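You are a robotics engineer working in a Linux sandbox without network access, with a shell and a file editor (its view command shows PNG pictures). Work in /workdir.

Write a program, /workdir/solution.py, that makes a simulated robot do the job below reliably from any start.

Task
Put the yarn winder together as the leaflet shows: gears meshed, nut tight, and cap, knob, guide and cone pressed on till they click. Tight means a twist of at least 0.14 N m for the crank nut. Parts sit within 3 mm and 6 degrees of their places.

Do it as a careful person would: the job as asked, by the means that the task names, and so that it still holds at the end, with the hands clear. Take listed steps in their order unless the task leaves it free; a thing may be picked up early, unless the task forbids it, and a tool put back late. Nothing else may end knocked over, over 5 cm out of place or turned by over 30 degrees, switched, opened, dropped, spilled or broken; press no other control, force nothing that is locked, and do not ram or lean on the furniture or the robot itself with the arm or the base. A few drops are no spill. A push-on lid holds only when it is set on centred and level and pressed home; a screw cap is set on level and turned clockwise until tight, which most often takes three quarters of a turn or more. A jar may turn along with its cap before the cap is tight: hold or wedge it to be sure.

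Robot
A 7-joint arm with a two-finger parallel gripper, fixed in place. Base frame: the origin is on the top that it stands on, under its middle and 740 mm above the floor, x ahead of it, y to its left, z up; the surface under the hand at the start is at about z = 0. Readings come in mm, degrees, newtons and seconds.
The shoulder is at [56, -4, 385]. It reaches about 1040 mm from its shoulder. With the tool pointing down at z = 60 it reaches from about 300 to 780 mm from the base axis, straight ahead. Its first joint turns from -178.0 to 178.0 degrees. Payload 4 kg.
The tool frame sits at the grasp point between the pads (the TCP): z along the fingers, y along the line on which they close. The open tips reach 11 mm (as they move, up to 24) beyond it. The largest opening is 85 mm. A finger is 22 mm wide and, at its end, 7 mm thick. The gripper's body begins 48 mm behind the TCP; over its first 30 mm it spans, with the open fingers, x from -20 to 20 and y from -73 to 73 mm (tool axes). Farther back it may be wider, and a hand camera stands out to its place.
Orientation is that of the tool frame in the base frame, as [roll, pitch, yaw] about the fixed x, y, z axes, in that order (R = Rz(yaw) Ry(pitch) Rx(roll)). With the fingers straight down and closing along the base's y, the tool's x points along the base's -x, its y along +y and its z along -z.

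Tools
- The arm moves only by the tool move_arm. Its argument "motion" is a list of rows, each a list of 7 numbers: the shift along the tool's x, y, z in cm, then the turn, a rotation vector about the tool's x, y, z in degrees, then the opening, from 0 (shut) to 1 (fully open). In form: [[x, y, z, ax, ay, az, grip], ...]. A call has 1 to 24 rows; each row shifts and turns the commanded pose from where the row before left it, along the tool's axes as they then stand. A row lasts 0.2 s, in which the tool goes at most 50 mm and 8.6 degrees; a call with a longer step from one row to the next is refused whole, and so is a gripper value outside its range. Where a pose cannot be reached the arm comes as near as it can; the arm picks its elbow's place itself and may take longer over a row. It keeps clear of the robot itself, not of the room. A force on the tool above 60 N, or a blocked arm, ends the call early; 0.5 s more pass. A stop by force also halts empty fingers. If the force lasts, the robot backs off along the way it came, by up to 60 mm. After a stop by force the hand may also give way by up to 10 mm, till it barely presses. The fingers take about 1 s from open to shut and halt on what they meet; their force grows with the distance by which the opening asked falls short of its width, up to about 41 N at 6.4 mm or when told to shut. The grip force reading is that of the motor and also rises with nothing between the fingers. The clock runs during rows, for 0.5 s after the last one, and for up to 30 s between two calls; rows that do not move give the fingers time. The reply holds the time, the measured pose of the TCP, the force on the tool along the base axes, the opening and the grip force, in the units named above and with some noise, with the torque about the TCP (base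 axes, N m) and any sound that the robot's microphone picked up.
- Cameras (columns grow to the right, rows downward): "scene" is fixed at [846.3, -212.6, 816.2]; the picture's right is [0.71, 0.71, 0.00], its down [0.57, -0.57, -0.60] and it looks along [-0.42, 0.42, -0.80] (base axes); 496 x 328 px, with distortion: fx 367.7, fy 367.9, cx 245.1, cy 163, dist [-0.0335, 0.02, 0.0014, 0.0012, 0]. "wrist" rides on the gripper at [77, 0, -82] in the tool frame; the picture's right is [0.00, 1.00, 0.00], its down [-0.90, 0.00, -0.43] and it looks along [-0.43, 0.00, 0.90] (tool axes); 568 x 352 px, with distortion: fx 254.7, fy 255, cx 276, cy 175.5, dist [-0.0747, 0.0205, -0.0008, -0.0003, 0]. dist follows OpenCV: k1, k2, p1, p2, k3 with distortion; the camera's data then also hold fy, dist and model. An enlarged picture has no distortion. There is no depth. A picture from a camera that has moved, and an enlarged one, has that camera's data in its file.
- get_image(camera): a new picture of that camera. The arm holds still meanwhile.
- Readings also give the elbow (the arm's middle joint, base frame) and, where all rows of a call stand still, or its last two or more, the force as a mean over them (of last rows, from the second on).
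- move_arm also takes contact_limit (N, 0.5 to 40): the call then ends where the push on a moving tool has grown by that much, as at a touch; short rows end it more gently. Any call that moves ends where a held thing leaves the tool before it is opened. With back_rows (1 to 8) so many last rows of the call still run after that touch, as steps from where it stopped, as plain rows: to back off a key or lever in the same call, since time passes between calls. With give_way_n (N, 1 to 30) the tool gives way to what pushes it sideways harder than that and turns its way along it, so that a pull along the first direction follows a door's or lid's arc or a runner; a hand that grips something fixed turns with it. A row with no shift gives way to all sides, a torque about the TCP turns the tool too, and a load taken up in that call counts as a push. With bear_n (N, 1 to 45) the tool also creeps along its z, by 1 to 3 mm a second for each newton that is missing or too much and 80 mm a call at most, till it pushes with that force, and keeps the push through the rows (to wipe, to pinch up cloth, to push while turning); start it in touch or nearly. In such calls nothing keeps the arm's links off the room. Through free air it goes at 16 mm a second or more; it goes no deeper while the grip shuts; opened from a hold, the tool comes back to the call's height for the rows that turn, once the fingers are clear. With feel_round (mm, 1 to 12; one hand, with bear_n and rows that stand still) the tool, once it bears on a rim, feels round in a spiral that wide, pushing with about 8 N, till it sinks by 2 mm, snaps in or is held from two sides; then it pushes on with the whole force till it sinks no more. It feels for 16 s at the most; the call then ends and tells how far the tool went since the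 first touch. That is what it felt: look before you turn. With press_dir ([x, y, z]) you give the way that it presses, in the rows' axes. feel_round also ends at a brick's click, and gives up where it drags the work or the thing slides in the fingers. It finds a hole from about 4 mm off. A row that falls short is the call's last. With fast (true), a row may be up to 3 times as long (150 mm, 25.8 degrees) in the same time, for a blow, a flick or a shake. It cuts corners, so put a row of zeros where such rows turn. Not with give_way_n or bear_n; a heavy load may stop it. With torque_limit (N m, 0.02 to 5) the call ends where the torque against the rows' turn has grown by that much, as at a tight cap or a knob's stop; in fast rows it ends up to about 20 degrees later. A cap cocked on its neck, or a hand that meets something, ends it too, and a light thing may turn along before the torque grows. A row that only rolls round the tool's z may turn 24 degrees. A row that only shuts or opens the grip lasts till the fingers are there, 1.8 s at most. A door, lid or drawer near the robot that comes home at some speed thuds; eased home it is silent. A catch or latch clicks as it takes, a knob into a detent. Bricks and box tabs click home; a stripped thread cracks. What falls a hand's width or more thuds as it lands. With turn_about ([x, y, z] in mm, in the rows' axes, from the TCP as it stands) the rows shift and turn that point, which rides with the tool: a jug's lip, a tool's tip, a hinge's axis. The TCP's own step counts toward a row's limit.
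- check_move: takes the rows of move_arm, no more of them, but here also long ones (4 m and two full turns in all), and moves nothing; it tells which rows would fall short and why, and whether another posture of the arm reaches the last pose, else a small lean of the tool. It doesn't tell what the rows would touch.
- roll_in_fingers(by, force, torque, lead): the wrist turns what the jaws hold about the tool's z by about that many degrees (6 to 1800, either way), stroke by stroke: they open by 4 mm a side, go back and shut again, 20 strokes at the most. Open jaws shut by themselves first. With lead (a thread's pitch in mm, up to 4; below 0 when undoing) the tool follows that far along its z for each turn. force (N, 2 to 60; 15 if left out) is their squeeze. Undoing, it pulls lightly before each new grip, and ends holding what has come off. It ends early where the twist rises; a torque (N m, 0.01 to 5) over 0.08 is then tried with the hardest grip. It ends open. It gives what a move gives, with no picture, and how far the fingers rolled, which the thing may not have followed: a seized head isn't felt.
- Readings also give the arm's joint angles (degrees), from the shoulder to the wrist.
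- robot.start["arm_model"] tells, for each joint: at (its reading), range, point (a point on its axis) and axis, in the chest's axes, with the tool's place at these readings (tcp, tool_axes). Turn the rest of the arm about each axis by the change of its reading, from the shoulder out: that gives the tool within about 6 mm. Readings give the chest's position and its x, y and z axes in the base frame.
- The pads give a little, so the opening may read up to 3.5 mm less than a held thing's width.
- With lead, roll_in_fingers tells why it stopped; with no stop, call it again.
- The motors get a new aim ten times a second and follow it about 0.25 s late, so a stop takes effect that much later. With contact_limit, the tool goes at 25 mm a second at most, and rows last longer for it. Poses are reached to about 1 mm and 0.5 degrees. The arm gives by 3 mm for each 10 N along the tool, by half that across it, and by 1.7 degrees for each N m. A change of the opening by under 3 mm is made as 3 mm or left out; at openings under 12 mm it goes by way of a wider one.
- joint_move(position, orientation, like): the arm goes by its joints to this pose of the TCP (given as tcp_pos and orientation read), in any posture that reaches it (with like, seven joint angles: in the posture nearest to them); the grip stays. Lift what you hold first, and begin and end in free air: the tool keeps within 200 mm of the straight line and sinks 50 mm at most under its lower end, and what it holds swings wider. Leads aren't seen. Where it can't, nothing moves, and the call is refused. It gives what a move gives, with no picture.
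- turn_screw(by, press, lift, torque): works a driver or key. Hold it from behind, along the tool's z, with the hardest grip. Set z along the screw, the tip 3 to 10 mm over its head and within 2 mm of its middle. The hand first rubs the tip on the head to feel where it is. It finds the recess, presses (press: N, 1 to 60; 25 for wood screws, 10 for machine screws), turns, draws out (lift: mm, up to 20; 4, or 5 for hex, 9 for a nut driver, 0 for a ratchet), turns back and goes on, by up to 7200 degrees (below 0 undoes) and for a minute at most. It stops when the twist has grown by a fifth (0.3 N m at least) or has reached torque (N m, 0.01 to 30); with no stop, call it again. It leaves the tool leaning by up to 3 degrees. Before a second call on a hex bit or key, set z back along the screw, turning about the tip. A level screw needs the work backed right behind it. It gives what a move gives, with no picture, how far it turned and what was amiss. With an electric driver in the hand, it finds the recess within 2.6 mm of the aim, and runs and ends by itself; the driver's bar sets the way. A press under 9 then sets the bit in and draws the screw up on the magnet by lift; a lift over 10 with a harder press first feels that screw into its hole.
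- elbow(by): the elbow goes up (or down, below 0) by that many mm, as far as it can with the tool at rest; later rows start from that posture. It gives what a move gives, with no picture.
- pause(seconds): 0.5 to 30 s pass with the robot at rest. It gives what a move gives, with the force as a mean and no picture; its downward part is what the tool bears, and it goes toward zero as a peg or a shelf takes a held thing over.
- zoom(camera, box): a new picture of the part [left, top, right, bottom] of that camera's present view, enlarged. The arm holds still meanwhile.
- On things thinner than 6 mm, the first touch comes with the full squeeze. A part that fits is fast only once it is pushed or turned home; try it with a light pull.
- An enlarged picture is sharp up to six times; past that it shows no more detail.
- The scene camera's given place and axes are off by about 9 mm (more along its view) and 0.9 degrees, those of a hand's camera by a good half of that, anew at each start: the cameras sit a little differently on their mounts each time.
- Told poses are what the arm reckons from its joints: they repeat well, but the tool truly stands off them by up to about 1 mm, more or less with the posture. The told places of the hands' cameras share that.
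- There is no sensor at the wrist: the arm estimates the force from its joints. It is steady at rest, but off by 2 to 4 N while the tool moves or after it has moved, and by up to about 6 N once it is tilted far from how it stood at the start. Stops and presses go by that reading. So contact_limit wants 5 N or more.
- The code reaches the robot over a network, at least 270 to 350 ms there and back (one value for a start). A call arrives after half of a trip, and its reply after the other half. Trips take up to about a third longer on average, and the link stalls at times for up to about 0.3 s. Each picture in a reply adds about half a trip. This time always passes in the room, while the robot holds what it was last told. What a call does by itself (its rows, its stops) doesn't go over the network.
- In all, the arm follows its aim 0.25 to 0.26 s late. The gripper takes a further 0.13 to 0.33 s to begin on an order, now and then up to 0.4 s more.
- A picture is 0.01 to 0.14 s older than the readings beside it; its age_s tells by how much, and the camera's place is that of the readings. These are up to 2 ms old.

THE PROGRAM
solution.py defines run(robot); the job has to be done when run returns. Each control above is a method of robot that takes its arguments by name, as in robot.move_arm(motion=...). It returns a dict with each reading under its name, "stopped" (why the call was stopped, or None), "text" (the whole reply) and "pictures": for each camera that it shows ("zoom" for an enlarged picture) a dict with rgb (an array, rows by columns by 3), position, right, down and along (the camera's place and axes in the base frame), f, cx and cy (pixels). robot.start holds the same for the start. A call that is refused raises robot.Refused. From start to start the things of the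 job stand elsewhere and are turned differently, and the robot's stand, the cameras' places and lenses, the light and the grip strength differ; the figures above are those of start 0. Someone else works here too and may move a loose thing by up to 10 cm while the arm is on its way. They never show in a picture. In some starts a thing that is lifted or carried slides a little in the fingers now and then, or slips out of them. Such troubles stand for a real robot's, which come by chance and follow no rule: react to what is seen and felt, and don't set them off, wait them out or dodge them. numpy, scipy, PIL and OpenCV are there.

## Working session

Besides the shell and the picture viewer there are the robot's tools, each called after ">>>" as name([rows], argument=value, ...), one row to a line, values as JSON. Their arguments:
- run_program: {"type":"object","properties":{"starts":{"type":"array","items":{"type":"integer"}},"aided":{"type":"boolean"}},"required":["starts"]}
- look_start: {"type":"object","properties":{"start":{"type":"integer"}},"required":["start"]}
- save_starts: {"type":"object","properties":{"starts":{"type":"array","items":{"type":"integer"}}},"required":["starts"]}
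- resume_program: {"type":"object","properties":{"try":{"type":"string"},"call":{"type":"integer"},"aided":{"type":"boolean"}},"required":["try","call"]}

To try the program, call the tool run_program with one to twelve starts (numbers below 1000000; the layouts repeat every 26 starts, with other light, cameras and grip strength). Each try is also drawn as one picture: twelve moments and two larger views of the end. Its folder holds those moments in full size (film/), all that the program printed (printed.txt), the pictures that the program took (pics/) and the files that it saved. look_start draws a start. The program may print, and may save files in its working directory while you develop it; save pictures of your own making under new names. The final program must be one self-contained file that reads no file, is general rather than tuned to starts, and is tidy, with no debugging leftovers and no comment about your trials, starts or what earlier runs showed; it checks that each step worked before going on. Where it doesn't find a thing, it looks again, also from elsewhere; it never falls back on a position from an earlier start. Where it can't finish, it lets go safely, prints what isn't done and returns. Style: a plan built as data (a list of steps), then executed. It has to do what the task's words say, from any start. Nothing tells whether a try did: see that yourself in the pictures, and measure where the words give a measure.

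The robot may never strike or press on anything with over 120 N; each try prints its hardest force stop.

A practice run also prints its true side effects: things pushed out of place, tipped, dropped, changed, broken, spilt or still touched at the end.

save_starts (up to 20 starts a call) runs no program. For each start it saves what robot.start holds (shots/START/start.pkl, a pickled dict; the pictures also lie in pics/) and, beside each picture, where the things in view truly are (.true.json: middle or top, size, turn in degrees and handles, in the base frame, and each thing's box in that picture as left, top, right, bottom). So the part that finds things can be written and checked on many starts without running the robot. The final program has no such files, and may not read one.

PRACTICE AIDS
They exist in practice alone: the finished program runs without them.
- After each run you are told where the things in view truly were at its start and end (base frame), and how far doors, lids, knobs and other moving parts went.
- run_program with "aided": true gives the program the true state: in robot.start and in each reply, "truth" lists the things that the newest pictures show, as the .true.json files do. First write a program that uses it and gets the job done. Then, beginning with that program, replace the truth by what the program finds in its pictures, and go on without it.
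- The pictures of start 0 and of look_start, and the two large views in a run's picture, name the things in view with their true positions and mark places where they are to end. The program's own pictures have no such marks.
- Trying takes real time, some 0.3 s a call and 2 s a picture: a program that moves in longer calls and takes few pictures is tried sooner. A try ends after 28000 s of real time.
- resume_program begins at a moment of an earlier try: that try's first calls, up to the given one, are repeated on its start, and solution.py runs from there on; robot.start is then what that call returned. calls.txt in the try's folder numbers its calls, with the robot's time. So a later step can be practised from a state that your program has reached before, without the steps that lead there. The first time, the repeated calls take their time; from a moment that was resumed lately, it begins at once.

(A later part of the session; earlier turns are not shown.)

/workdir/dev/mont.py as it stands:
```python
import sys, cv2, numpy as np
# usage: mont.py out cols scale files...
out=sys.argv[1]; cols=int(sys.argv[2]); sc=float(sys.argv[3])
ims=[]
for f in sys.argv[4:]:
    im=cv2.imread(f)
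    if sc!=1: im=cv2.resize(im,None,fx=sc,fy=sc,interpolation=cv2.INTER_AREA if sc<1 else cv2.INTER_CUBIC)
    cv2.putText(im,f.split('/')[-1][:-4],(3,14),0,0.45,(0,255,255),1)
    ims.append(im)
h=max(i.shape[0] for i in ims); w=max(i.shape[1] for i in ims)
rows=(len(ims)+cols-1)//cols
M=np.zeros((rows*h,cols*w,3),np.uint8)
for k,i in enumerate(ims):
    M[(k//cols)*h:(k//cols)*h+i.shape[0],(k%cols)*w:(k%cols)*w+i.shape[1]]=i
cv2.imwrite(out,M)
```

>>> run_program(starts=[1096,1097,1098,1099,1100,1101,1102,1103,1104,1105,1106,1113])

```text
start 1096: the program ran to its end; ended at 823 s after 307 calls; force stops 0; side effects: none; picture: runs/062_start1096/film.png
truly, at the start (base frame, mm): small gear middle [328.0, 352.0, 27.0], turned -141.0 degrees; idler gear middle [508.0, 107.0, 12.0], turned 141.0 degrees; crank gear middle [328.0, 108.0, 13.0], turned -84.0 degrees; crank nut middle [525.0, 348.0, 8.0], turned 96.0 degrees; axle cap middle [579.0, 175.0, 8.0], turned 44.0 degrees; crank knob middle [566.0, 400.0, 9.0], turned -115.0 degrees; yarn guide middle [924.0, 370.0, 69.0], turned 3.0 degrees; winding cone middle [697.0, 110.0, 39.0], turned 92.0 degrees
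truly, at the end (base frame, mm): small gear middle [530.0, 295.0, 45.0], turned -171.0 degrees; idler gear middle [575.0, 294.0, 30.0], turned 131.0 degrees; crank gear middle [643.0, 295.0, 31.0], turned -37.0 degrees; crank nut middle [643.0, 295.0, 50.0], turned 126.0 degrees; axle cap middle [576.0, 295.0, 51.0], turned 59.0 degrees; crank knob middle [666.0, 278.0, 48.0], turned -62.0 degrees; yarn guide middle [455.0, 295.0, 82.0], turned 0.0 degrees; winding cone middle [531.0, 299.0, 114.0], turned -106.0 degrees; leaflet middle [577.0, 555.0, 133.0], turned -1.0 degrees

start 1097: the program ran to its end; ended at 922 s after 367 calls; force stops 0; side effects: none; picture: runs/062_start1097/film.png
truly, at the start (base frame, mm): small gear middle [457.0, 320.0, 27.0], turned -136.0 degrees; idler gear middle [249.0, 339.0, 12.0], turned 75.0 degrees; crank gear middle [151.0, 233.0, 13.0], turned 107.0 degrees; crank nut middle [765.0, 231.0, 8.0], turned -62.0 degrees; axle cap middle [481.0, 95.0, 8.0], turned 77.0 degrees; crank knob middle [458.0, 143.0, 9.0], turned 72.0 degrees; yarn guide middle [759.0, 348.0, 69.0], turned 2.0 degrees; winding cone middle [532.0, 98.0, 39.0], turned 15.0 degrees; leaflet middle [470.0, 524.0, 133.0], turned 0.0 degrees; peg block middle [709.0, 345.0, 17.0], turned 2.0 degrees
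truly, at the end (base frame, mm): small gear middle [430.0, 245.0, 45.0], turned -131.0 degrees; idler gear middle [476.0, 244.0, 30.0], turned 24.0 degrees; crank gear middle [543.0, 245.0, 31.0], turned -42.0 degrees; crank nut middle [543.0, 245.0, 50.0], turned -91.0 degrees; axle cap middle [475.0, 245.0, 51.0], turned 152.0 degrees; crank knob middle [564.0, 226.0, 48.0], turned -71.0 degrees; yarn guide middle [355.0, 245.0, 82.0], turned -1.0 degrees; winding cone middle [428.0, 248.0, 114.0], turned -59.0 degrees; leaflet middle [470.0, 524.0, 133.0], turned 0.0 degrees; peg block middle [709.0, 345.0, 17.0], turned 2.0 degrees
mesh the idler gear: the fingers did not close on the idler gear

start 1098: the program ran to its end; ended at 897 s after 348 calls; force stops 0; side effects: none; picture: runs/062_start1098/film.png
truly, at the start (base frame, mm): small gear middle [428.0, 166.0, 27.0], turned -86.0 degrees; crank gear middle [394.0, 64.0, 13.0], turned 96.0 degrees; crank nut middle [650.0, 155.0, 8.0], turned -24.0 degrees; axle cap middle [716.0, 162.0, 8.0], turned -21.0 degrees; crank knob middle [507.0, 84.0, 9.0], turned -130.0 degrees; yarn guide middle [765.0, 263.0, 69.0], turned -17.0 degrees; winding cone middle [875.0, 145.0, 33.0], turned 175.0 degrees; peg block middle [717.0, 278.0, 17.0], turned -17.0 degrees; leaflet middle [525.0, 476.0, 133.0], turned 6.0 degrees
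truly, at the end (base frame, mm): idler gear middle [476.0, 245.0, 30.0], turned 128.0 degrees; crank gear middle [543.0, 245.0, 31.0], turned -61.0 degrees; crank nut middle [543.0, 245.0, 50.0], turned -14.0 degrees; axle cap middle [475.0, 245.0, 51.0], turned -18.0 degrees; crank knob middle [557.0, 221.0, 48.0], turned -61.0 degrees; yarn guide middle [355.0, 245.0, 82.0], turned 0.0 degrees; winding cone middle [430.0, 249.0, 114.0], turned -92.0 degrees; leaflet middle [525.0, 476.0, 133.0], turned 6.0 degrees; peg block middle [717.0, 278.0, 17.0], turned -17.0 degrees

start 1099: the program ran to its end; ended at 1082 s after 428 calls; force stops 0; side effects: none; picture: runs/062_start1099/film.png
truly, at the start (base frame, mm): small gear middle [550.0, -21.0, 27.0], turned -9.0 degrees; idler gear middle [806.0, 168.0, 12.0], turned -15.0 degrees; crank gear middle [559.0, 200.0, 13.0], turned 122.0 degrees; crank nut middle [391.0, 143.0, 8.0], turned -28.0 degrees; axle cap middle [354.0, 73.0, 8.0], turned 117.0 degrees; crank knob middle [484.0, -104.0, 9.0], turned 96.0 degrees; yarn guide middle [223.0, -236.0, 69.0], turned -174.0 degrees; winding cone middle [342.0, -194.0, 43.0], turned 100.0 degrees; leaflet middle [628.0, -156.0, 133.0], turned -136.0 degrees; peg block middle [273.0, -230.0, 17.0], turned -174.0 degrees
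truly, at the end (base frame, mm): small gear middle [470.0, 53.0, 45.0], turned -32.0 degrees; idler gear middle [438.0, 21.0, 30.0], turned -59.0 degrees; crank gear middle [390.0, -27.0, 31.0], turned 167.0 degrees; crank nut middle [390.0, -27.0, 50.0], turned -74.0 degrees; axle cap middle [438.0, 21.0, 51.0], turned 103.0 degrees; crank knob middle [363.0, -21.0, 48.0], turned 85.0 degrees; yarn guide middle [524.0, 106.0, 82.0], turned -136.0 degrees; winding cone middle [475.0, 53.0, 114.0], turned -175.0 degrees; leaflet middle [628.0, -156.0, 133.0], turned -136.0 degrees; peg block middle [273.0, -230.0, 17.0], turned -174.0 degrees
mesh the crank gear: the crank gear slipped out of the fingers
press on the cone: the winding cone does not click

start 1100: the program ran to its end; ended at 894 s after 364 calls; force stops 0; side effects: none; picture: runs/062_start1100/film.png
truly, at the start (base frame, mm): small gear middle [50.0, 366.0, 27.0], turned 60.0 degrees; idler gear middle [323.0, 391.0, 12.0], turned -165.0 degrees; crank gear middle [341.0, 180.0, 13.0], turned -115.0 degrees; axle cap middle [461.0, 199.0, 8.0], turned 122.0 degrees; crank knob middle [797.0, 136.0, 9.0], turned 87.0 degrees; yarn guide middle [711.0, 326.0, 69.0], turned -18.0 degrees; winding cone middle [509.0, 307.0, 40.0], turned -55.0 degrees; leaflet middle [347.0, 557.0, 133.0], turned 3.0 degrees
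truly, at the end (base frame, mm): small gear middle [330.0, 295.0, 45.0], turned 11.0 degrees; idler gear middle [375.0, 295.0, 30.0], turned -165.0 degrees; crank gear middle [443.0, 295.0, 31.0], turned -37.0 degrees; crank nut middle [443.0, 295.0, 50.0], turned -3.0 degrees; axle cap middle [376.0, 295.0, 51.0], turned 138.0 degrees; crank knob middle [466.0, 278.0, 48.0], turned -7.0 degrees; yarn guide middle [255.0, 295.0, 82.0], turned 1.0 degrees; winding cone middle [331.0, 299.0, 114.0], turned -104.0 degrees; leaflet middle [347.0, 557.0, 133.0], turned 3.0 degrees; peg block middle [663.0, 341.0, 17.0], turned -18.0 degrees
put on the small gear: the small gear is not where it was seen

start 1101: the program ran to its end; ended at 870 s after 329 calls; force stops 0; side effects: none; picture: runs/062_start1101/film.png
truly, at the start (base frame, mm): small gear middle [486.0, 392.0, 27.0], turned 96.0 degrees; idler gear middle [266.0, 420.0, 12.0], turned -121.0 degrees; crank gear middle [387.0, 46.0, 13.0], turned -154.0 degrees; crank nut middle [568.0, 431.0, 8.0], turned 87.0 degrees; axle cap middle [725.0, 269.0, 8.0], turned -106.0 degrees; crank knob middle [689.0, 390.0, 9.0], turned -38.0 degrees; yarn guide middle [887.0, 357.0, 69.0], turned -3.0 degrees; winding cone middle [662.0, 202.0, 38.0], turned -55.0 degrees; flower painting middle [65.0, 405.0, 60.0], turned 0.0 degrees; ledge peg middle [119.0, 285.0, 25.0], turned 0.0 degrees; ledge peg middle [71.0, 285.0, 25.0], turned 0.0 degrees; peg stand middle [95.0, 285.0, 13.0], turned 0.0 degrees; slotted block middle [65.0, 405.0, 10.0], turned 0.0 degrees; brass nut middle [125.0, 200.0, 8.0], turned 180.0 degrees; brass nut middle [65.0, 200.0, 8.0], turned 180.0 degrees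; canvas clamp middle [-16.0, 250.0, 11.0], turned 90.0 degrees
truly, at the end (base frame, mm): small gear middle [530.0, 294.0, 45.0], turned 89.0 degrees; idler gear middle [575.0, 294.0, 30.0], turned -116.0 degrees; crank gear middle [643.0, 295.0, 31.0], turned -38.0 degrees; crank nut middle [643.0, 295.0, 50.0], turned 72.0 degrees; axle cap middle [576.0, 295.0, 51.0], turned -91.0 degrees; crank knob middle [665.0, 278.0, 48.0], turned -85.0 degrees; yarn guide middle [455.0, 295.0, 82.0], turned 0.0 degrees; winding cone middle [530.0, 299.0, 114.0], turned -91.0 degrees; leaflet middle [570.0, 573.0, 133.0], turned 0.0 degrees; peg block middle [837.0, 360.0, 17.0], turned -3.0 degrees
mesh the idler gear: the fingers did not close on the idler gear

start 1102: the program ran to its end; ended at 767 s after 298 calls; force stops 0; side effects: none; picture: runs/062_start1102/film.png
truly, at the start (base frame, mm): small gear middle [341.0, 127.0, 27.0], turned 86.0 degrees; idler gear middle [211.0, 330.0, 12.0], turned 127.0 degrees; crank gear middle [431.0, 142.0, 13.0], turned 20.0 degrees; crank nut middle [615.0, 128.0, 8.0], turned -161.0 degrees; axle cap middle [402.0, 412.0, 8.0], turned -130.0 degrees; crank knob middle [732.0, 111.0, 9.0], turned -58.0 degrees; yarn guide middle [716.0, 374.0, 69.0], turned -6.0 degrees; winding cone middle [609.0, 199.0, 38.0], turned 97.0 degrees; leaflet middle [413.0, 570.0, 133.0], turned 0.0 degrees; ledge peg middle [-31.0, 285.0, 25.0], turned 0.0 degrees; flower painting middle [-85.0, 405.0, 60.0], turned 0.0 degrees; peg stand middle [-55.0, 285.0, 13.0], turned 0.0 degrees; ledge peg middle [-79.0, 285.0, 25.0], turned 0.0 degrees; slotted block middle [-85.0, 405.0, 10.0], turned 0.0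 degrees
truly, at the end (base frame, mm): small gear middle [380.0, 295.0, 45.0], turned 100.0 degrees; idler gear middle [425.0, 295.0, 30.0], turned 106.0 degrees; crank gear middle [493.0, 295.0, 31.0], turned -31.0 degrees; crank nut middle [493.0, 295.0, 50.0], turned -160.0 degrees; axle cap middle [426.0, 295.0, 51.0], turned -130.0 degrees; crank knob middle [517.0, 280.0, 48.0], turned -101.0 degrees; yarn guide middle [305.0, 295.0, 82.0], turned 0.0 degrees; winding cone middle [379.0, 299.0, 114.0], turned -75.0 degrees; leaflet middle [413.0, 570.0, 133.0], turned 0.0 degrees; peg block middle [667.0, 379.0, 17.0], turned -6.0 degrees

start 1103: the program ran to its end; ended at 875 s after 325 calls; force stops 0; side effects: none; picture: runs/062_start1103/film.png
truly, at the start (base frame, mm): small gear middle [283.0, 139.0, 27.0], turned -5.0 degrees; idler gear middle [127.0, 474.0, 12.0], turned 4.0 degrees; crank gear middle [304.0, 404.0, 13.0], turned -108.0 degrees; crank nut middle [581.0, 201.0, 8.0], turned -165.0 degrees; axle cap middle [695.0, 91.0, 8.0], turned -72.0 degrees; crank knob middle [477.0, 423.0, 9.0], turned -94.0 degrees; yarn guide middle [759.0, 293.0, 69.0], turned -17.0 degrees; winding cone middle [386.0, 101.0, 39.0], turned 159.0 degrees; leaflet middle [420.0, 574.0, 133.0], turned 0.0 degrees; peg block middle [711.0, 307.0, 17.0], turned -17.0 degrees
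truly, at the end (base frame, mm): small gear middle [380.0, 295.0, 45.0], turned -72.0 degrees; idler gear middle [426.0, 295.0, 30.0], turned 57.0 degrees; crank gear middle [493.0, 295.0, 31.0], turned -46.0 degrees; crank nut middle [493.0, 295.0, 50.0], turned -150.0 degrees; axle cap middle [426.0, 295.0, 51.0], turned 4.0 degrees; crank knob middle [513.0, 275.0, 48.0], turned -50.0 degrees; yarn guide middle [305.0, 295.0, 82.0], turned -1.0 degrees; winding cone middle [376.0, 296.0, 114.0], turned -17.0 degrees; leaflet middle [420.0, 574.0, 133.0], turned 0.0 degrees; peg block middle [711.0, 307.0, 17.0], turned -17.0 degrees
put on the small gear: the small gear does not mesh

start 1104: the program ran to its end; ended at 825 s after 310 calls; force stops 0; side effects: none; picture: runs/062_start1104/film.png
truly, at the start (base frame, mm): small gear middle [200.0, 221.0, 27.0], turned 152.0 degrees; idler gear middle [295.0, 400.0, 12.0], turned -98.0 degrees; crank gear middle [505.0, 123.0, 13.0], turned 86.0 degrees; crank nut middle [581.0, 341.0, 8.0], turned -68.0 degrees; axle cap middle [757.0, 117.0, 8.0], turned 133.0 degrees; crank knob middle [823.0, 165.0, 9.0], turned -131.0 degrees; yarn guide middle [851.0, 306.0, 69.0], turned -2.0 degrees; winding cone middle [689.0, 107.0, 39.0], turned -178.0 degrees; leaflet middle [568.0, 491.0, 133.0], turned -3.0 degrees; peg block middle [801.0, 308.0, 17.0], turned -2.0 degrees; ledge peg middle [119.0, 235.0, 25.0], turned 0.0 degrees
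truly, at the end (base frame, mm): small gear middle [530.0, 245.0, 45.0], turned 91.0 degrees; idler gear middle [575.0, 245.0, 30.0], turned -100.0 degrees; crank gear middle [643.0, 245.0, 31.0], turned -36.0 degrees; crank nut middle [643.0, 245.0, 50.0], turned -68.0 degrees; axle cap middle [575.0, 245.0, 51.0], turned 133.0 degrees; crank knob middle [666.0, 228.0, 48.0], turned -147.0 degrees; yarn guide middle [455.0, 245.0, 82.0], turned 0.0 degrees; winding cone middle [528.0, 249.0, 115.0], turned -60.0 degrees; leaflet middle [568.0, 491.0, 133.0], turned -3.0 degrees; peg block middle [801.0, 308.0, 17.0], turned -2.0 degrees

start 1105: the program ran to its end; ended at 856 s after 331 calls; force stops 0; side effects: none; picture: runs/062_start1105/film.png
truly, at the start (base frame, mm): small gear middle [349.0, -122.0, 27.0], turned 26.0 degrees; idler gear middle [300.0, -29.0, 12.0], turned -2.0 degrees; crank gear middle [415.0, 56.0, 13.0], turned 169.0 degrees; crank nut middle [650.0, -392.0, 8.0], turned 176.0 degrees; axle cap middle [619.0, -311.0, 8.0], turned 65.0 degrees; crank knob middle [691.0, -160.0, 9.0], turned -114.0 degrees; yarn guide middle [810.0, -348.0, 69.0], turned -47.0 degrees; winding cone middle [473.0, -124.0, 37.0], turned -165.0 degrees; leaflet middle [738.0, 73.0, 133.0], turned -45.0 degrees; peg block middle [776.0, -313.0, 17.0], turned -47.0 degrees
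truly, at the end (base frame, mm): small gear middle [512.0, -95.0, 45.0], turned 59.0 degrees; idler gear middle [545.0, -128.0, 30.0], turned 75.0 degrees; crank gear middle [593.0, -175.0, 31.0], turned -87.0 degrees; crank nut middle [593.0, -176.0, 50.0], turned -139.0 degrees; axle cap middle [545.0, -128.0, 51.0], turned 108.0 degrees; crank knob middle [594.0, -203.0, 48.0], turned -104.0 degrees; yarn guide middle [460.0, -42.0, 82.0], turned -45.0 degrees; winding cone middle [517.0, -97.0, 114.0], turned 164.0 degrees; leaflet middle [738.0, 73.0, 133.0], turned -45.0 degrees; peg block middle [776.0, -313.0, 17.0], turned -47.0 degrees

start 1106: the program ran to its end; ended at 929 s after 355 calls; force stops 0; side effects: none; picture: runs/062_start1106/film.png
truly, at the start (base frame, mm): small gear middle [182.0, 364.0, 27.0], turned 27.0 degrees; idler gear middle [457.0, 174.0, 12.0], turned -73.0 degrees; crank gear middle [185.0, 223.0, 13.0], turned -151.0 degrees; crank nut middle [716.0, 142.0, 8.0], turned 123.0 degrees; axle cap middle [284.0, 171.0, 8.0], turned 102.0 degrees; crank knob middle [546.0, 197.0, 9.0], turned 25.0 degrees; yarn guide middle [788.0, 319.0, 69.0], turned 6.0 degrees; winding cone middle [548.0, 318.0, 28.0], turned -179.0 degrees; peg block middle [739.0, 313.0, 17.0], turned 6.0 degrees
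truly, at the end (base frame, mm): small gear middle [380.0, 295.0, 45.0], turned -3.0 degrees; idler gear middle [425.0, 295.0, 30.0], turned -41.0 degrees; crank gear middle [493.0, 295.0, 31.0], turned -43.0 degrees; crank nut middle [493.0, 295.0, 50.0], turned 109.0 degrees; axle cap middle [426.0, 295.0, 51.0], turned 73.0 degrees; crank knob middle [514.0, 276.0, 48.0], turned -61.0 degrees; yarn guide middle [305.0, 295.0, 82.0], turned -1.0 degrees; winding cone middle [375.0, 292.0, 115.0], turned 32.0 degrees; leaflet middle [345.0, 552.0, 133.0], turned 1.0 degrees; peg block middle [739.0, 313.0, 17.0], turned 6.0 degrees
mesh the crank gear: the crank gear slipped out of the fingers

start 1113: the simulator could not run this start; take another
```

View /workdir/runs/062_start1098/film.png

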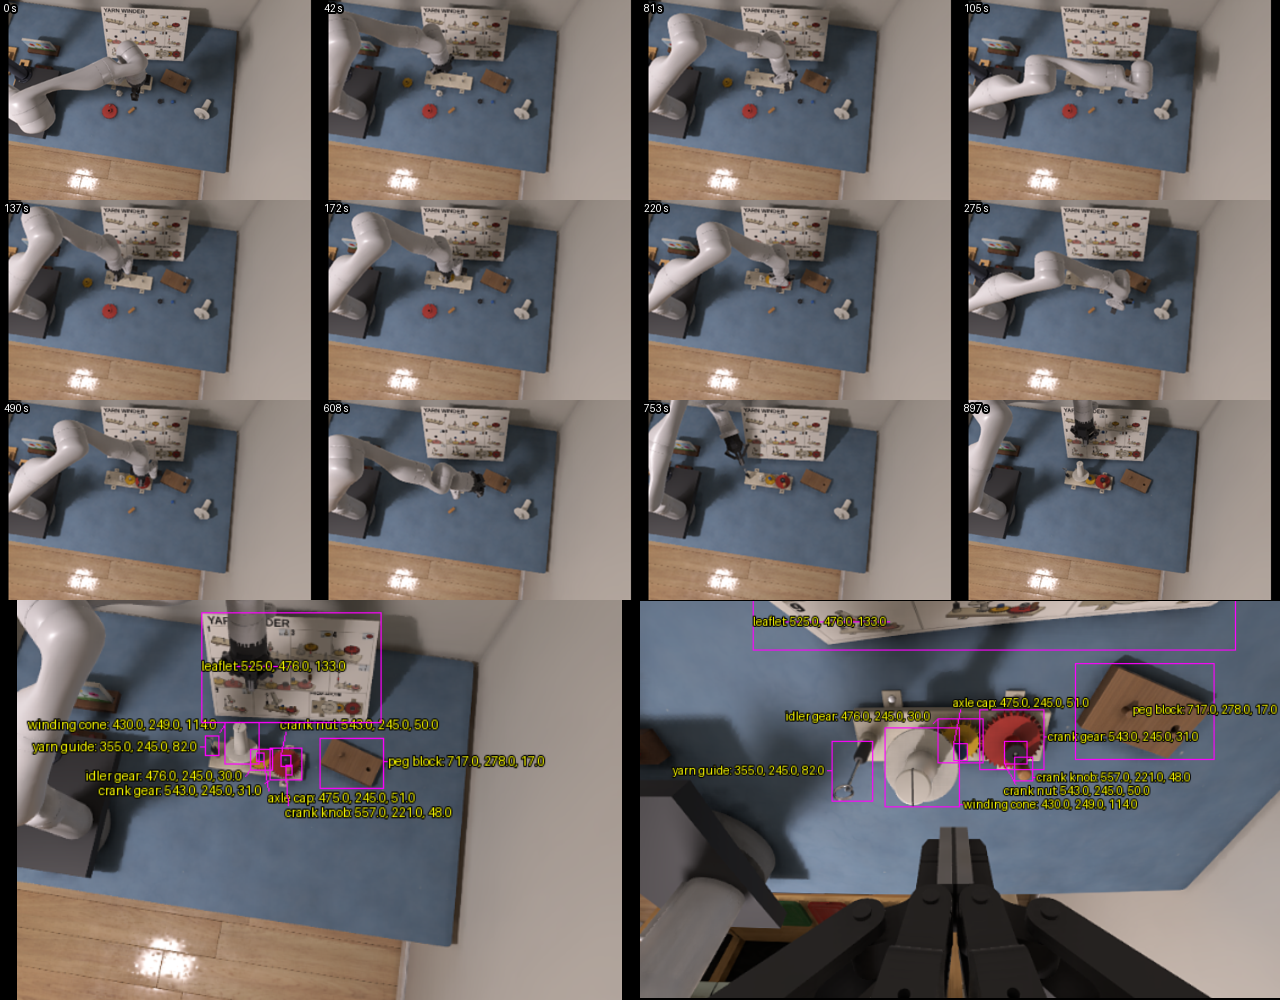

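```bash
cd /workdir && ls runs/062_start1097 && head -c 1500 runs/062_start1097/calls.txt; echo; sed -n 60,125p runs/062_start1097/calls.txt | cut -c1-200
```

```text
calls.txt
film
film.png
pics
printed.txt
solution.py
1 2.5 s move_arm
2 5.1 s joint_move
3 5.4 s zoom
4 8.8 s joint_move
5 9.1 s zoom
6 11.4 s joint_move
7 13.5 s joint_move
8 13.8 s zoom
9 41.7 s joint_move
10 44.5 s joint_move
11 46.1 s joint_move
12 47.3 s move_arm
13 47.7 s zoom
14 48.6 s zoom
15 49.1 s zoom
16 49.6 s zoom
17 57.0 s joint_move
18 58.2 s move_arm
19 58.5 s zoom
20 60.2 s zoom
21 60.7 s zoom
22 61.2 s zoom
23 68.5 s joint_move
24 69.7 s move_arm
25 70.0 s zoom
26 71.4 s zoom
27 71.9 s zoom
28 72.4 s zoom
29 75.8 s zoom
30 76.3 s zoom
31 77.1 s zoom
32 77.7 s zoom
33 79.0 s zoom
34 80.1 s zoom
35 80.7 s zoom
36 81.3 s zoom
37 82.0 s zoom
38 85.3 s joint_move
39 87.8 s joint_move
40 89.0 s move_arm
41 89.4 s zoom
42 90.0 s zoom
43 90.7 s zoom
44 96.1 s joint_move
45 100.4 s joint_move
46 101.7 s move_arm
47 102.0 s zoom
48 102.6 s zoom
49 106.7 s joint_move
50 109.6 s joint_move
51 110.9 s move_arm
52 111.2 s zoom
53 111.8 s zoom
54 112.8 s zoom
55 113.4 s zoom
56 119.2 s joint_move
57 121.6 s joint_move
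58 122.8 s move_arm
59 123.1 s zoom
60 123.8 s zoom
61 127.1 s joint_move
62 128.3 s move_arm
63 128.6 s zoom
64 129.3 s zoom
65 133.6 s joint_move
66 134.8 s move_arm
67 135.1 s zoom
68 136.6 s move_arm
69 139.0 s move_arm
70 140.6 s move_arm
71 142.1 s move_arm
72 143.4 s move_arm
73 145.0 s joint_move
74 146.3 s joint_move
75 147.5 s move_arm
76 148.7 s move_arm
77 153.3 s move_arm
78 154.8 s move_arm
79 156.0 s move_arm
80 158.2 s move_arm
81 158.5 s zoom
82 161.6 s joint_move
83 163.4 s move_arm
84 163.8 s
60 123.8 s zoom
61 127.1 s joint_move
62 128.3 s move_arm
63 128.6 s zoom
64 129.3 s zoom
65 133.6 s joint_move
66 134.8 s move_arm
67 135.1 s zoom
68 136.6 s move_arm
69 139.0 s move_arm
70 140.6 s move_arm
71 142.1 s move_arm
72 143.4 s move_arm
73 145.0 s joint_move
74 146.3 s joint_move
75 147.5 s move_arm
76 148.7 s move_arm
77 153.3 s move_arm
78 154.8 s move_arm
79 156.0 s move_arm
80 158.2 s move_arm
81 158.5 s zoom
82 161.6 s joint_move
83 163.4 s move_arm
84 163.8 s zoom
85 164.4 s zoom
86 167.3 s joint_move
87 168.6 s move_arm
88 168.9 s zoom
89 170.3 s move_arm
90 172.9 s move_arm
91 174.6 s move_arm
92 176.2 s move_arm
93 178.2 s move_arm
94 183.2 s joint_move
95 184.4 s move_arm
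96 184.7 s zoom
97 186.0 s zoom
98 186.7 s zoom
99 190.0 s joint_move
100 191.2 s move_arm
101 191.6 s zoom
102 192.3 s zoom
103 195.2 s joint_move
104 197.6 s joint_move
105 198.8 s move_arm
106 199.1 s zoom
107 199.7 s zoom
108 203.4 s joint_move
109 206.2 s joint_move
110 207.5 s move_arm
111 207.8 s zoom
112 209.3 s move_arm
113 211.7 s move_arm
114 213.3 s move_arm
115 214.8 s move_arm
116 216.0 s move_arm
117 217.8 s joint_move
118 220.4 s joint_move
119 221.6 s move_arm
120 222.8 s move_arm
121 227.3 s move_arm
122 228.7 s move_arm
123 230.1 s move_arm
124 232.4 s move_arm
125 232.7 s zoom
```

```bash
cd /workdir && ls runs/062_start1097/pics | grep png | sed -n 38,62p | tr '\n' ' '; echo; awk '{print $1,$4}' runs/062_start1101/calls.txt | sed -n 60,125p | tr '\n' ';'
```

```text
077_zoom.png 078_zoom.png 082_zoom.png 098_zoom.png 102_zoom.png 103_zoom.png 106_zoom.png 116_zoom.png 117_zoom.png 118_zoom.png 121_zoom.png 122_zoom.png 127_zoom.png 128_zoom.png 133_zoom.png 149_zoom.png 153_zoom.png 154_zoom.png 157_zoom.png 179_zoom.png 180_zoom.png 183_zoom.png 199_zoom.png 202_zoom.png 203_zoom.png 
60 move_arm;61 move_arm;62 move_arm;63 move_arm;64 joint_move;65 joint_move;66 joint_move;67 move_arm;68 move_arm;69 move_arm;70 move_arm;71 move_arm;72 move_arm;73 move_arm;74 joint_move;75 move_arm;76 zoom;77 zoom;78 joint_move;79 move_arm;80 zoom;81 move_arm;82 move_arm;83 move_arm;84 move_arm;85 joint_move;86 joint_move;87 move_arm;88 move_arm;89 move_arm;90 move_arm;91 move_arm;92 move_arm;93 zoom;94 joint_move;95 move_arm;96 zoom;97 zoom;98 joint_move;99 move_arm;100 zoom;101 move_arm;102 move_arm;103 move_arm;104 move_arm;105 move_arm;106 joint_move;107 move_arm;108 zoom;109 zoom;110 zoom;111 joint_move;112 move_arm;113 zoom;114 zoom;115 joint_move;116 move_arm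;117 zoom;118 move_arm;119 move_arm;120 move_arm;121 move_arm;122 joint_move;123 joint_move;124 move_arm;125 move_arm;
```

```bash
cd /workdir && P=runs/062_start1097/pics; Q=runs/062_start1101/pics; ls $Q | grep png | sed -n 34,56p | tr '\n' ' '; python3 dev/mont.py out/idl.png 3 0.7 $P/103_zoom.png $P/106_zoom.png $P/116_zoom.png $P/117_zoom.png $P/118_zoom.png $P/122_zoom.png
```

```text
064_zoom.png 065_zoom.png 071_zoom.png 093_zoom.png 094_zoom.png 098_zoom.png 113_zoom.png 116_zoom.png 117_zoom.png 121_zoom.png 130_zoom.png 131_zoom.png 132_zoom.png 136_zoom.png 137_zoom.png 140_zoom.png 157_zoom.png 161_zoom.png 162_zoom.png 165_zoom.png 181_zoom.png 184_zoom.png 185_zoom.png 
```

View /workdir/out/idl.png

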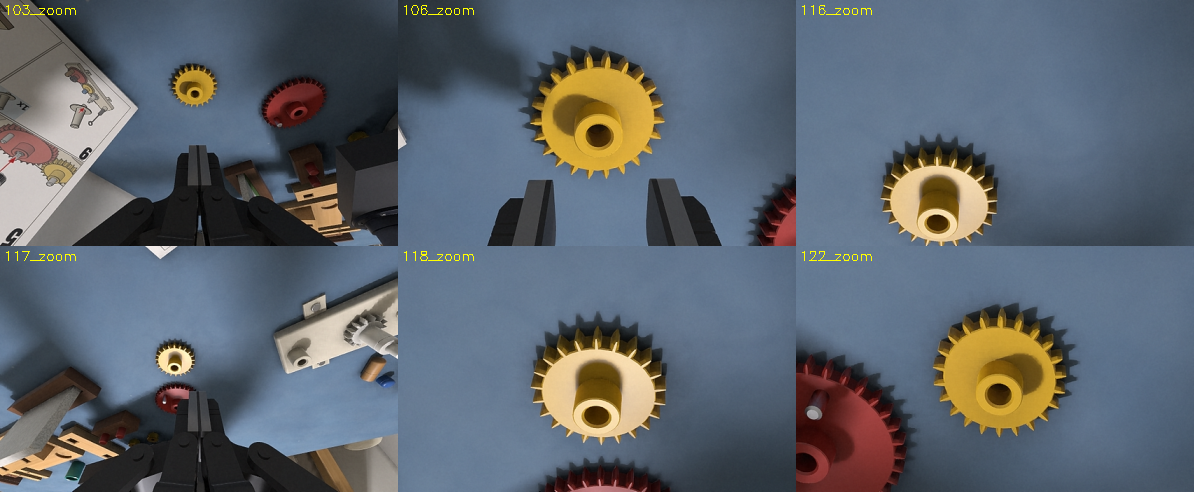

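>>> run_program(starts=[1107,1108,1109,1110,1111,1112,1139,1114,1115,1116,1117,1118])

```text
start 1107: the program ran to its end; ended at 841 s after 319 calls; force stops 0; side effects: none; picture: runs/063_start1107/film.png
truly, at the start (base frame, mm): small gear middle [202.0, 451.0, 27.0], turned 102.0 degrees; idler gear middle [261.0, 337.0, 12.0], turned -66.0 degrees; crank gear middle [361.0, 121.0, 13.0], turned -29.0 degrees; crank nut middle [564.0, 180.0, 8.0], turned -130.0 degrees; axle cap middle [659.0, 391.0, 8.0], turned 147.0 degrees; crank knob middle [667.0, 229.0, 9.0], turned -60.0 degrees; yarn guide middle [859.0, 374.0, 69.0], turned 24.0 degrees; winding cone middle [688.0, 347.0, 33.0], turned 164.0 degrees
truly, at the end (base frame, mm): small gear middle [480.0, 295.0, 45.0], turned 30.0 degrees; idler gear middle [526.0, 294.0, 30.0], turned -61.0 degrees; crank gear middle [593.0, 295.0, 31.0], turned -41.0 degrees; crank nut middle [593.0, 295.0, 50.0], turned -115.0 degrees; axle cap middle [526.0, 295.0, 51.0], turned -153.0 degrees; crank knob middle [614.0, 277.0, 48.0], turned -71.0 degrees; yarn guide middle [405.0, 295.0, 82.0], turned 0.0 degrees; winding cone middle [483.0, 298.0, 114.0], turned -135.0 degrees; leaflet middle [571.0, 543.0, 133.0], turned -1.0 degrees; peg block middle [813.0, 353.0, 17.0], turned 24.0 degrees
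put on the small gear: the small gear is not where it was seen

start 1108: the program ran to its end; ended at 841 s after 320 calls; force stops 0; side effects: none; picture: runs/063_start1108/film.png
truly, at the start (base frame, mm): small gear middle [196.0, 367.0, 27.0], turned -177.0 degrees; idler gear middle [280.0, 415.0, 12.0], turned -166.0 degrees; crank gear middle [227.0, 176.0, 13.0], turned -24.0 degrees; crank nut middle [380.0, 188.0, 8.0], turned 136.0 degrees; axle cap middle [554.0, 205.0, 8.0], turned 95.0 degrees; crank knob middle [509.0, 180.0, 9.0], turned 42.0 degrees; yarn guide middle [754.0, 352.0, 69.0], turned 0.0 degrees; winding cone middle [791.0, 95.0, 36.0], turned 90.0 degrees; flower painting middle [-35.0, 405.0, 60.0], turned 0.0 degrees; slotted block middle [-35.0, 405.0, 10.0], turned 0.0 degrees; ledge peg middle [19.0, 285.0, 25.0], turned 0.0 degrees; ledge peg middle [-29.0, 285.0, 25.0], turned 0.0 degrees; peg stand middle [-5.0, 285.0, 13.0], turned 0.0 degrees; leaflet middle [470.0, 574.0, 133.0], turned 0.0 degrees; brass nut middle [25.0, 200.0, 8.0], turned 180.0 degrees
truly, at the end (base frame, mm): small gear middle [430.0, 295.0, 45.0], turned 173.0 degrees; idler gear middle [475.0, 295.0, 30.0], turned 173.0 degrees; crank gear middle [543.0, 295.0, 31.0], turned -33.0 degrees; crank nut middle [543.0, 295.0, 50.0], turned 122.0 degrees; axle cap middle [476.0, 295.0, 51.0], turned 100.0 degrees; crank knob middle [567.0, 280.0, 48.0], turned -67.0 degrees; yarn guide middle [355.0, 295.0, 82.0], turned 0.0 degrees; winding cone middle [434.0, 296.0, 114.0], turned -165.0 degrees; peg block middle [705.0, 351.0, 17.0], turned 0.0 degrees; leaflet middle [470.0, 574.0, 133.0], turned 0.0 degrees

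start 1109: the program ran to its end; ended at 794 s after 306 calls; force stops 0; side effects: none; picture: runs/063_start1109/film.png
truly, at the start (base frame, mm): small gear middle [557.0, 43.0, 27.0], turned 92.0 degrees; idler gear middle [277.0, -85.0, 12.0], turned 78.0 degrees; crank gear middle [413.0, -164.0, 13.0], turned 33.0 degrees; crank nut middle [625.0, -82.0, 8.0], turned -32.0 degrees; axle cap middle [623.0, -305.0, 8.0], turned 102.0 degrees; crank knob middle [601.0, -147.0, 9.0], turned -51.0 degrees; yarn guide middle [766.0, -247.0, 69.0], turned -29.0 degrees; winding cone middle [467.0, -200.0, 39.0], turned 105.0 degrees; leaflet middle [667.0, 144.0, 133.0], turned -45.0 degrees
truly, at the end (base frame, mm): small gear middle [442.0, -25.0, 45.0], turned 80.0 degrees; idler gear middle [474.0, -57.0, 30.0], turned 177.0 degrees; crank gear middle [522.0, -105.0, 31.0], turned -89.0 degrees; crank nut middle [522.0, -105.0, 50.0], turned -32.0 degrees; axle cap middle [474.0, -57.0, 51.0], turned 148.0 degrees; crank knob middle [522.0, -133.0, 48.0], turned 101.0 degrees; yarn guide middle [389.0, 29.0, 82.0], turned -45.0 degrees; winding cone middle [439.0, -28.0, 114.0], turned 48.0 degrees; leaflet middle [667.0, 144.0, 133.0], turned -45.0 degrees; peg block middle [722.0, -223.0, 17.0], turned -29.0 degrees

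start 1110: the program ran to its end; ended at 983 s after 378 calls; force stops 0; side effects: none; picture: runs/063_start1110/film.png
truly, at the start (base frame, mm): small gear middle [228.0, 308.0, 27.0], turned 111.0 degrees; idler gear middle [464.0, 187.0, 12.0], turned 64.0 degrees; crank gear middle [353.0, 162.0, 13.0], turned 108.0 degrees; crank nut middle [681.0, 145.0, 8.0], turned -178.0 degrees; axle cap middle [589.0, 142.0, 8.0], turned -176.0 degrees; crank knob middle [514.0, 61.0, 9.0], turned -99.0 degrees; yarn guide middle [811.0, 359.0, 69.0], turned 10.0 degrees; winding cone middle [653.0, 270.0, 41.0], turned 54.0 degrees; leaflet middle [594.0, 537.0, 133.0], turned 0.0 degrees; peg block middle [762.0, 350.0, 17.0], turned 10.0 degrees
truly, at the end (base frame, mm): small gear middle [480.0, 295.0, 45.0], turned 53.0 degrees; idler gear middle [525.0, 295.0, 30.0], turned 168.0 degrees; crank gear middle [593.0, 295.0, 31.0], turned -40.0 degrees; crank nut middle [593.0, 295.0, 50.0], turned -164.0 degrees; axle cap middle [525.0, 295.0, 51.0], turned -164.0 degrees; crank knob middle [614.0, 277.0, 48.0], turned -68.0 degrees; yarn guide middle [405.0, 295.0, 82.0], turned 0.0 degrees; winding cone middle [484.0, 293.0, 114.0], turned 159.0 degrees; leaflet middle [594.0, 537.0, 133.0], turned 0.0 degrees; peg block middle [762.0, 350.0, 17.0], turned 10.0 degrees
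put on the small gear: the small gear slipped out of the fingers

start 1111: the program ran to its end; ended at 805 s after 317 calls; force stops 0; side effects: none; picture: runs/063_start1111/film.png
truly, at the start (base frame, mm): small gear middle [353.0, 305.0, 27.0], turned -100.0 degrees; idler gear middle [154.0, 239.0, 12.0], turned -27.0 degrees; crank gear middle [435.0, 58.0, 13.0], turned -113.0 degrees; crank nut middle [590.0, 75.0, 8.0], turned -180.0 degrees; axle cap middle [575.0, 332.0, 8.0], turned -163.0 degrees; crank knob middle [484.0, 168.0, 9.0], turned 173.0 degrees; yarn guide middle [872.0, 310.0, 69.0], turned -2.0 degrees; winding cone middle [771.0, 189.0, 33.0], turned -138.0 degrees; flower painting middle [15.0, 355.0, 60.0], turned 0.0 degrees; leaflet middle [519.0, 516.0, 133.0], turned -2.0 degrees; slotted block middle [15.0, 355.0, 10.0], turned 0.0 degrees; peg stand middle [45.0, 235.0, 13.0], turned 0.0 degrees; brass nut middle [75.0, 150.0, 8.0], turned 180.0 degrees
truly, at the end (base frame, mm): small gear middle [480.0, 245.0, 45.0], turned -105.0 degrees; idler gear middle [525.0, 245.0, 30.0], turned -105.0 degrees; crank gear middle [593.0, 245.0, 31.0], turned -44.0 degrees; crank nut middle [593.0, 245.0, 50.0], turned -165.0 degrees; axle cap middle [525.0, 245.0, 51.0], turned -140.0 degrees; crank knob middle [613.0, 225.0, 48.0], turned 119.0 degrees; yarn guide middle [405.0, 245.0, 82.0], turned 0.0 degrees; winding cone middle [482.0, 248.0, 114.0], turned -121.0 degrees; leaflet middle [519.0, 516.0, 133.0], turned -2.0 degrees; peg block middle [822.0, 311.0, 17.0], turned -1.0 degrees
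press on the cap: the fingers did not close on the axle cap

start 1112: the program ran to its end; ended at 935 s after 405 calls; force stops 1, the hardest at 68 N; side effects: none; picture: runs/063_start1112/film.png
truly, at the start (base frame, mm): small gear middle [333.0, 225.0, 27.0], turned -32.0 degrees; idler gear middle [395.0, 358.0, 12.0], turned -113.0 degrees; crank gear middle [189.0, 195.0, 13.0], turned 43.0 degrees; crank nut middle [868.0, 66.0, 8.0], turned -40.0 degrees; axle cap middle [727.0, 26.0, 8.0], turned -171.0 degrees; crank knob middle [436.0, 121.0, 9.0], turned -167.0 degrees; yarn guide middle [847.0, 261.0, 69.0], turned -1.0 degrees; winding cone middle [582.0, 343.0, 38.0], turned 165.0 degrees; leaflet middle [520.0, 523.0, 133.0], turned 0.0 degrees; flower painting middle [15.0, 355.0, 60.0], turned 0.0 degrees
truly, at the end (base frame, mm): small gear middle [480.0, 245.0, 45.0], turned -45.0 degrees; idler gear middle [525.0, 245.0, 30.0], turned -108.0 degrees; crank gear middle [593.0, 245.0, 31.0], turned -43.0 degrees; crank nut middle [593.0, 245.0, 50.0], turned -41.0 degrees; axle cap middle [525.0, 245.0, 51.0], turned -167.0 degrees; crank knob middle [614.0, 226.0, 48.0], turned -63.0 degrees; yarn guide middle [405.0, 245.0, 82.0], turned 0.0 degrees; winding cone middle [480.0, 249.0, 114.0], turned -92.0 degrees; leaflet middle [520.0, 523.0, 133.0], turned 0.0 degrees; peg block middle [798.0, 262.0, 17.0], turned -1.0 degrees
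put on the small gear: the small gear is not where it was seen
press on the knob: the hand met something on its way

start 1139: the program ran to its end; ended at 840 s after 339 calls; force stops 0; side effects: none; picture: runs/063_start1139/film.png
truly, at the start (base frame, mm): small gear middle [584.0, 177.0, 27.0], turned 17.0 degrees; idler gear middle [607.0, 321.0, 12.0], turned 60.0 degrees; crank gear middle [415.0, 248.0, 13.0], turned 20.0 degrees; crank nut middle [468.0, -103.0, 8.0], turned 118.0 degrees; axle cap middle [500.0, -66.0, 8.0], turned -51.0 degrees; crank knob middle [320.0, 110.0, 9.0], turned -92.0 degrees; yarn guide middle [210.0, -232.0, 69.0], turned -101.0 degrees; winding cone middle [497.0, 119.0, 37.0], turned 40.0 degrees; leaflet middle [629.0, -139.0, 133.0], turned -135.0 degrees; peg block middle [219.0, -184.0, 17.0], turned -101.0 degrees
truly, at the end (base frame, mm): small gear middle [470.0, 53.0, 45.0], turned 1.0 degrees; idler gear middle [438.0, 21.0, 30.0], turned 2.0 degrees; crank gear middle [390.0, -27.0, 31.0], turned -180.0 degrees; crank nut middle [390.0, -27.0, 50.0], turned 133.0 degrees; axle cap middle [438.0, 21.0, 51.0], turned -43.0 degrees; crank knob middle [362.0, -27.0, 48.0], turned -152.0 degrees; yarn guide middle [524.0, 106.0, 82.0], turned -135.0 degrees; winding cone middle [466.0, 51.0, 114.0], turned 21.0 degrees; leaflet middle [629.0, -139.0, 133.0], turned -135.0 degrees; peg block middle [219.0, -184.0, 17.0], turned -101.0 degrees
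press on the cap: the axle cap is not where it was seen

start 1114: the program ran to its end; ended at 779 s after 302 calls; force stops 0; side effects: none; picture: runs/063_start1114/film.png
truly, at the start (base frame, mm): small gear middle [449.0, 222.0, 27.0], turned -70.0 degrees; idler gear middle [164.0, 317.0, 12.0], turned 100.0 degrees; crank gear middle [294.0, 174.0, 13.0], turned -175.0 degrees; crank nut middle [375.0, 176.0, 8.0], turned 81.0 degrees; axle cap middle [667.0, 51.0, 8.0], turned -83.0 degrees; crank knob middle [424.0, 129.0, 9.0], turned -63.0 degrees; yarn guide middle [799.0, 363.0, 69.0], turned 5.0 degrees; winding cone middle [530.0, 345.0, 41.0], turned -133.0 degrees; leaflet middle [496.0, 551.0, 133.0], turned 0.0 degrees
truly, at the end (base frame, mm): small gear middle [430.0, 295.0, 45.0], turned -70.0 degrees; idler gear middle [475.0, 295.0, 30.0], turned 83.0 degrees; crank gear middle [543.0, 295.0, 31.0], turned -38.0 degrees; crank nut middle [543.0, 295.0, 50.0], turned 65.0 degrees; axle cap middle [475.0, 295.0, 51.0], turned -67.0 degrees; crank knob middle [565.0, 278.0, 48.0], turned -57.0 degrees; yarn guide middle [355.0, 295.0, 82.0], turned 0.0 degrees; winding cone middle [434.0, 296.0, 114.0], turned -166.0 degrees; leaflet middle [496.0, 551.0, 133.0], turned 0.0 degrees; peg block middle [749.0, 358.0, 17.0], turned 5.0 degrees

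start 1115: the program ran to its end; ended at 1066 s after 426 calls; force stops 0; side effects: none; picture: runs/063_start1115/film.png
truly, at the start (base frame, mm): small gear middle [629.0, -42.0, 27.0], turned 100.0 degrees; idler gear middle [278.0, -170.0, 12.0], turned -77.0 degrees; crank gear middle [314.0, 123.0, 13.0], turned 173.0 degrees; crank nut middle [707.0, -380.0, 8.0], turned 129.0 degrees; axle cap middle [798.0, -116.0, 8.0], turned -23.0 degrees; crank knob middle [696.0, -101.0, 9.0], turned -11.0 degrees; yarn guide middle [721.0, -265.0, 69.0], turned -45.0 degrees; winding cone middle [543.0, -257.0, 39.0], turned 4.0 degrees; leaflet middle [667.0, 144.0, 133.0], turned -45.0 degrees; flower painting middle [191.0, 382.0, 60.0], turned -45.0 degrees; ledge peg middle [144.0, 259.0, 25.0], turned -45.0 degrees
truly, at the end (base frame, mm): small gear middle [442.0, -25.0, 45.0], turned 99.0 degrees; idler gear middle [474.0, -57.0, 30.0], turned -83.0 degrees; crank gear middle [522.0, -105.0, 31.0], turned -79.0 degrees; crank nut middle [522.0, -105.0, 50.0], turned 162.0 degrees; axle cap middle [474.0, -57.0, 51.0], turned 117.0 degrees; crank knob middle [527.0, -132.0, 48.0], turned -123.0 degrees; yarn guide middle [389.0, 29.0, 82.0], turned -46.0 degrees; winding cone middle [441.0, -20.0, 115.0], turned -77.0 degrees; leaflet middle [667.0, 144.0, 133.0], turned -45.0 degrees; peg block middle [685.0, -231.0, 17.0], turned -45.0 degrees
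put on the small gear: the small gear slipped out of the fingers
mesh the crank gear: the crank gear slipped out of the fingers
put on the nut: the crank nut is not where it was seen
press on the cap: the axle cap slipped out of the fingers

start 1116: the program ran to its end; ended at 953 s after 359 calls; force stops 0; side effects: none; picture: runs/063_start1116/film.png
truly, at the start (base frame, mm): small gear middle [451.0, -127.0, 27.0], turned 161.0 degrees; crank gear middle [146.0, -229.0, 13.0], turned 27.0 degrees; crank nut middle [375.0, -646.0, 8.0], turned -25.0 degrees; axle cap middle [219.0, -349.0, 8.0], turned 170.0 degrees; crank knob middle [317.0, -818.0, 9.0], turned 143.0 degrees; yarn guide middle [221.0, -634.0, 69.0], turned -121.0 degrees; winding cone middle [244.0, -452.0, 34.0], turned 69.0 degrees; leaflet middle [555.0, -503.0, 133.0], turned -85.0 degrees; peg block middle [246.0, -591.0, 17.0], turned -121.0 degrees
truly, at the end (base frame, mm): small gear middle [295.0, -330.0, 45.0], turned 117.0 degrees; idler gear middle [295.0, -375.0, 30.0], turned 180.0 degrees; crank gear middle [295.0, -443.0, 31.0], turned -134.0 degrees; crank nut middle [295.0, -443.0, 50.0], turned -69.0 degrees; axle cap middle [295.0, -375.0, 51.0], turned -166.0 degrees; crank knob middle [276.0, -463.0, 48.0], turned -134.0 degrees; yarn guide middle [296.0, -255.0, 82.0], turned -89.0 degrees; winding cone middle [295.0, -334.0, 114.0], turned 81.0 degrees; leaflet middle [555.0, -503.0, 133.0], turned -85.0 degrees; peg block middle [246.0, -591.0, 17.0], turned -121.0 degrees
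mesh the crank gear: the crank gear slipped out of the fingers
mesh the crank gear: the crank gear slipped out of the fingers

start 1117: the program ran to its end; ended at 907 s after 367 calls; force stops 0; side effects: none; picture: runs/063_start1117/film.png
truly, at the start (base frame, mm): small gear middle [407.0, 403.0, 27.0], turned 77.0 degrees; idler gear middle [130.0, 341.0, 12.0], turned 146.0 degrees; crank gear middle [288.0, 177.0, 13.0], turned -78.0 degrees; crank nut middle [471.0, 152.0, 8.0], turned -177.0 degrees; axle cap middle [419.0, 204.0, 8.0], turned -174.0 degrees; crank knob middle [739.0, 499.0, 9.0], turned 158.0 degrees; yarn guide middle [766.0, 273.0, 69.0], turned -21.0 degrees; winding cone middle [693.0, 246.0, 44.0], turned 144.0 degrees
truly, at the end (base frame, mm): small gear middle [380.0, 295.0, 45.0], turned 60.0 degrees; idler gear middle [425.0, 295.0, 30.0], turned 86.0 degrees; crank gear middle [493.0, 295.0, 31.0], turned -41.0 degrees; crank nut middle [493.0, 295.0, 50.0], turned -163.0 degrees; axle cap middle [426.0, 295.0, 51.0], turned -164.0 degrees; crank knob middle [514.0, 276.0, 48.0], turned -16.0 degrees; yarn guide middle [305.0, 295.0, 82.0], turned 0.0 degrees; winding cone middle [381.0, 299.0, 114.0], turned -104.0 degrees; leaflet middle [401.0, 556.0, 133.0], turned -2.0 degrees; peg block middle [720.0, 291.0, 17.0], turned -21.0 degrees
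mesh the crank gear: the crank gear slipped out of the fingers

start 1118: the program ran to its end; ended at 754 s after 288 calls; force stops 0; side effects: none; picture: runs/063_start1118/film.png
truly, at the start (base frame, mm): small gear middle [486.0, 365.0, 27.0], turned -62.0 degrees; idler gear middle [64.0, 281.0, 12.0], turned 165.0 degrees; crank gear middle [397.0, 100.0, 13.0], turned 139.0 degrees; crank nut middle [421.0, 364.0, 8.0], turned 151.0 degrees; axle cap middle [726.0, 174.0, 8.0], turned 143.0 degrees; crank knob middle [547.0, 130.0, 9.0], turned -142.0 degrees; yarn guide middle [722.0, 291.0, 69.0], turned 2.0 degrees; winding cone middle [532.0, 351.0, 39.0], turned 17.0 degrees; peg block middle [673.0, 289.0, 17.0], turned 2.0 degrees
truly, at the end (base frame, mm): small gear middle [380.0, 245.0, 45.0], turned -2.0 degrees; idler gear middle [425.0, 245.0, 30.0], turned 91.0 degrees; crank gear middle [493.0, 245.0, 31.0], turned -44.0 degrees; crank nut middle [493.0, 245.0, 50.0], turned 122.0 degrees; axle cap middle [425.0, 245.0, 51.0], turned -139.0 degrees; crank knob middle [513.0, 226.0, 48.0], turned -61.0 degrees; yarn guide middle [305.0, 245.0, 82.0], turned 0.0 degrees; winding cone middle [377.0, 250.0, 115.0], turned -60.0 degrees; leaflet middle [406.0, 510.0, 133.0], turned 2.0 degrees; peg block middle [672.0, 289.0, 17.0], turned 2.0 degrees
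```

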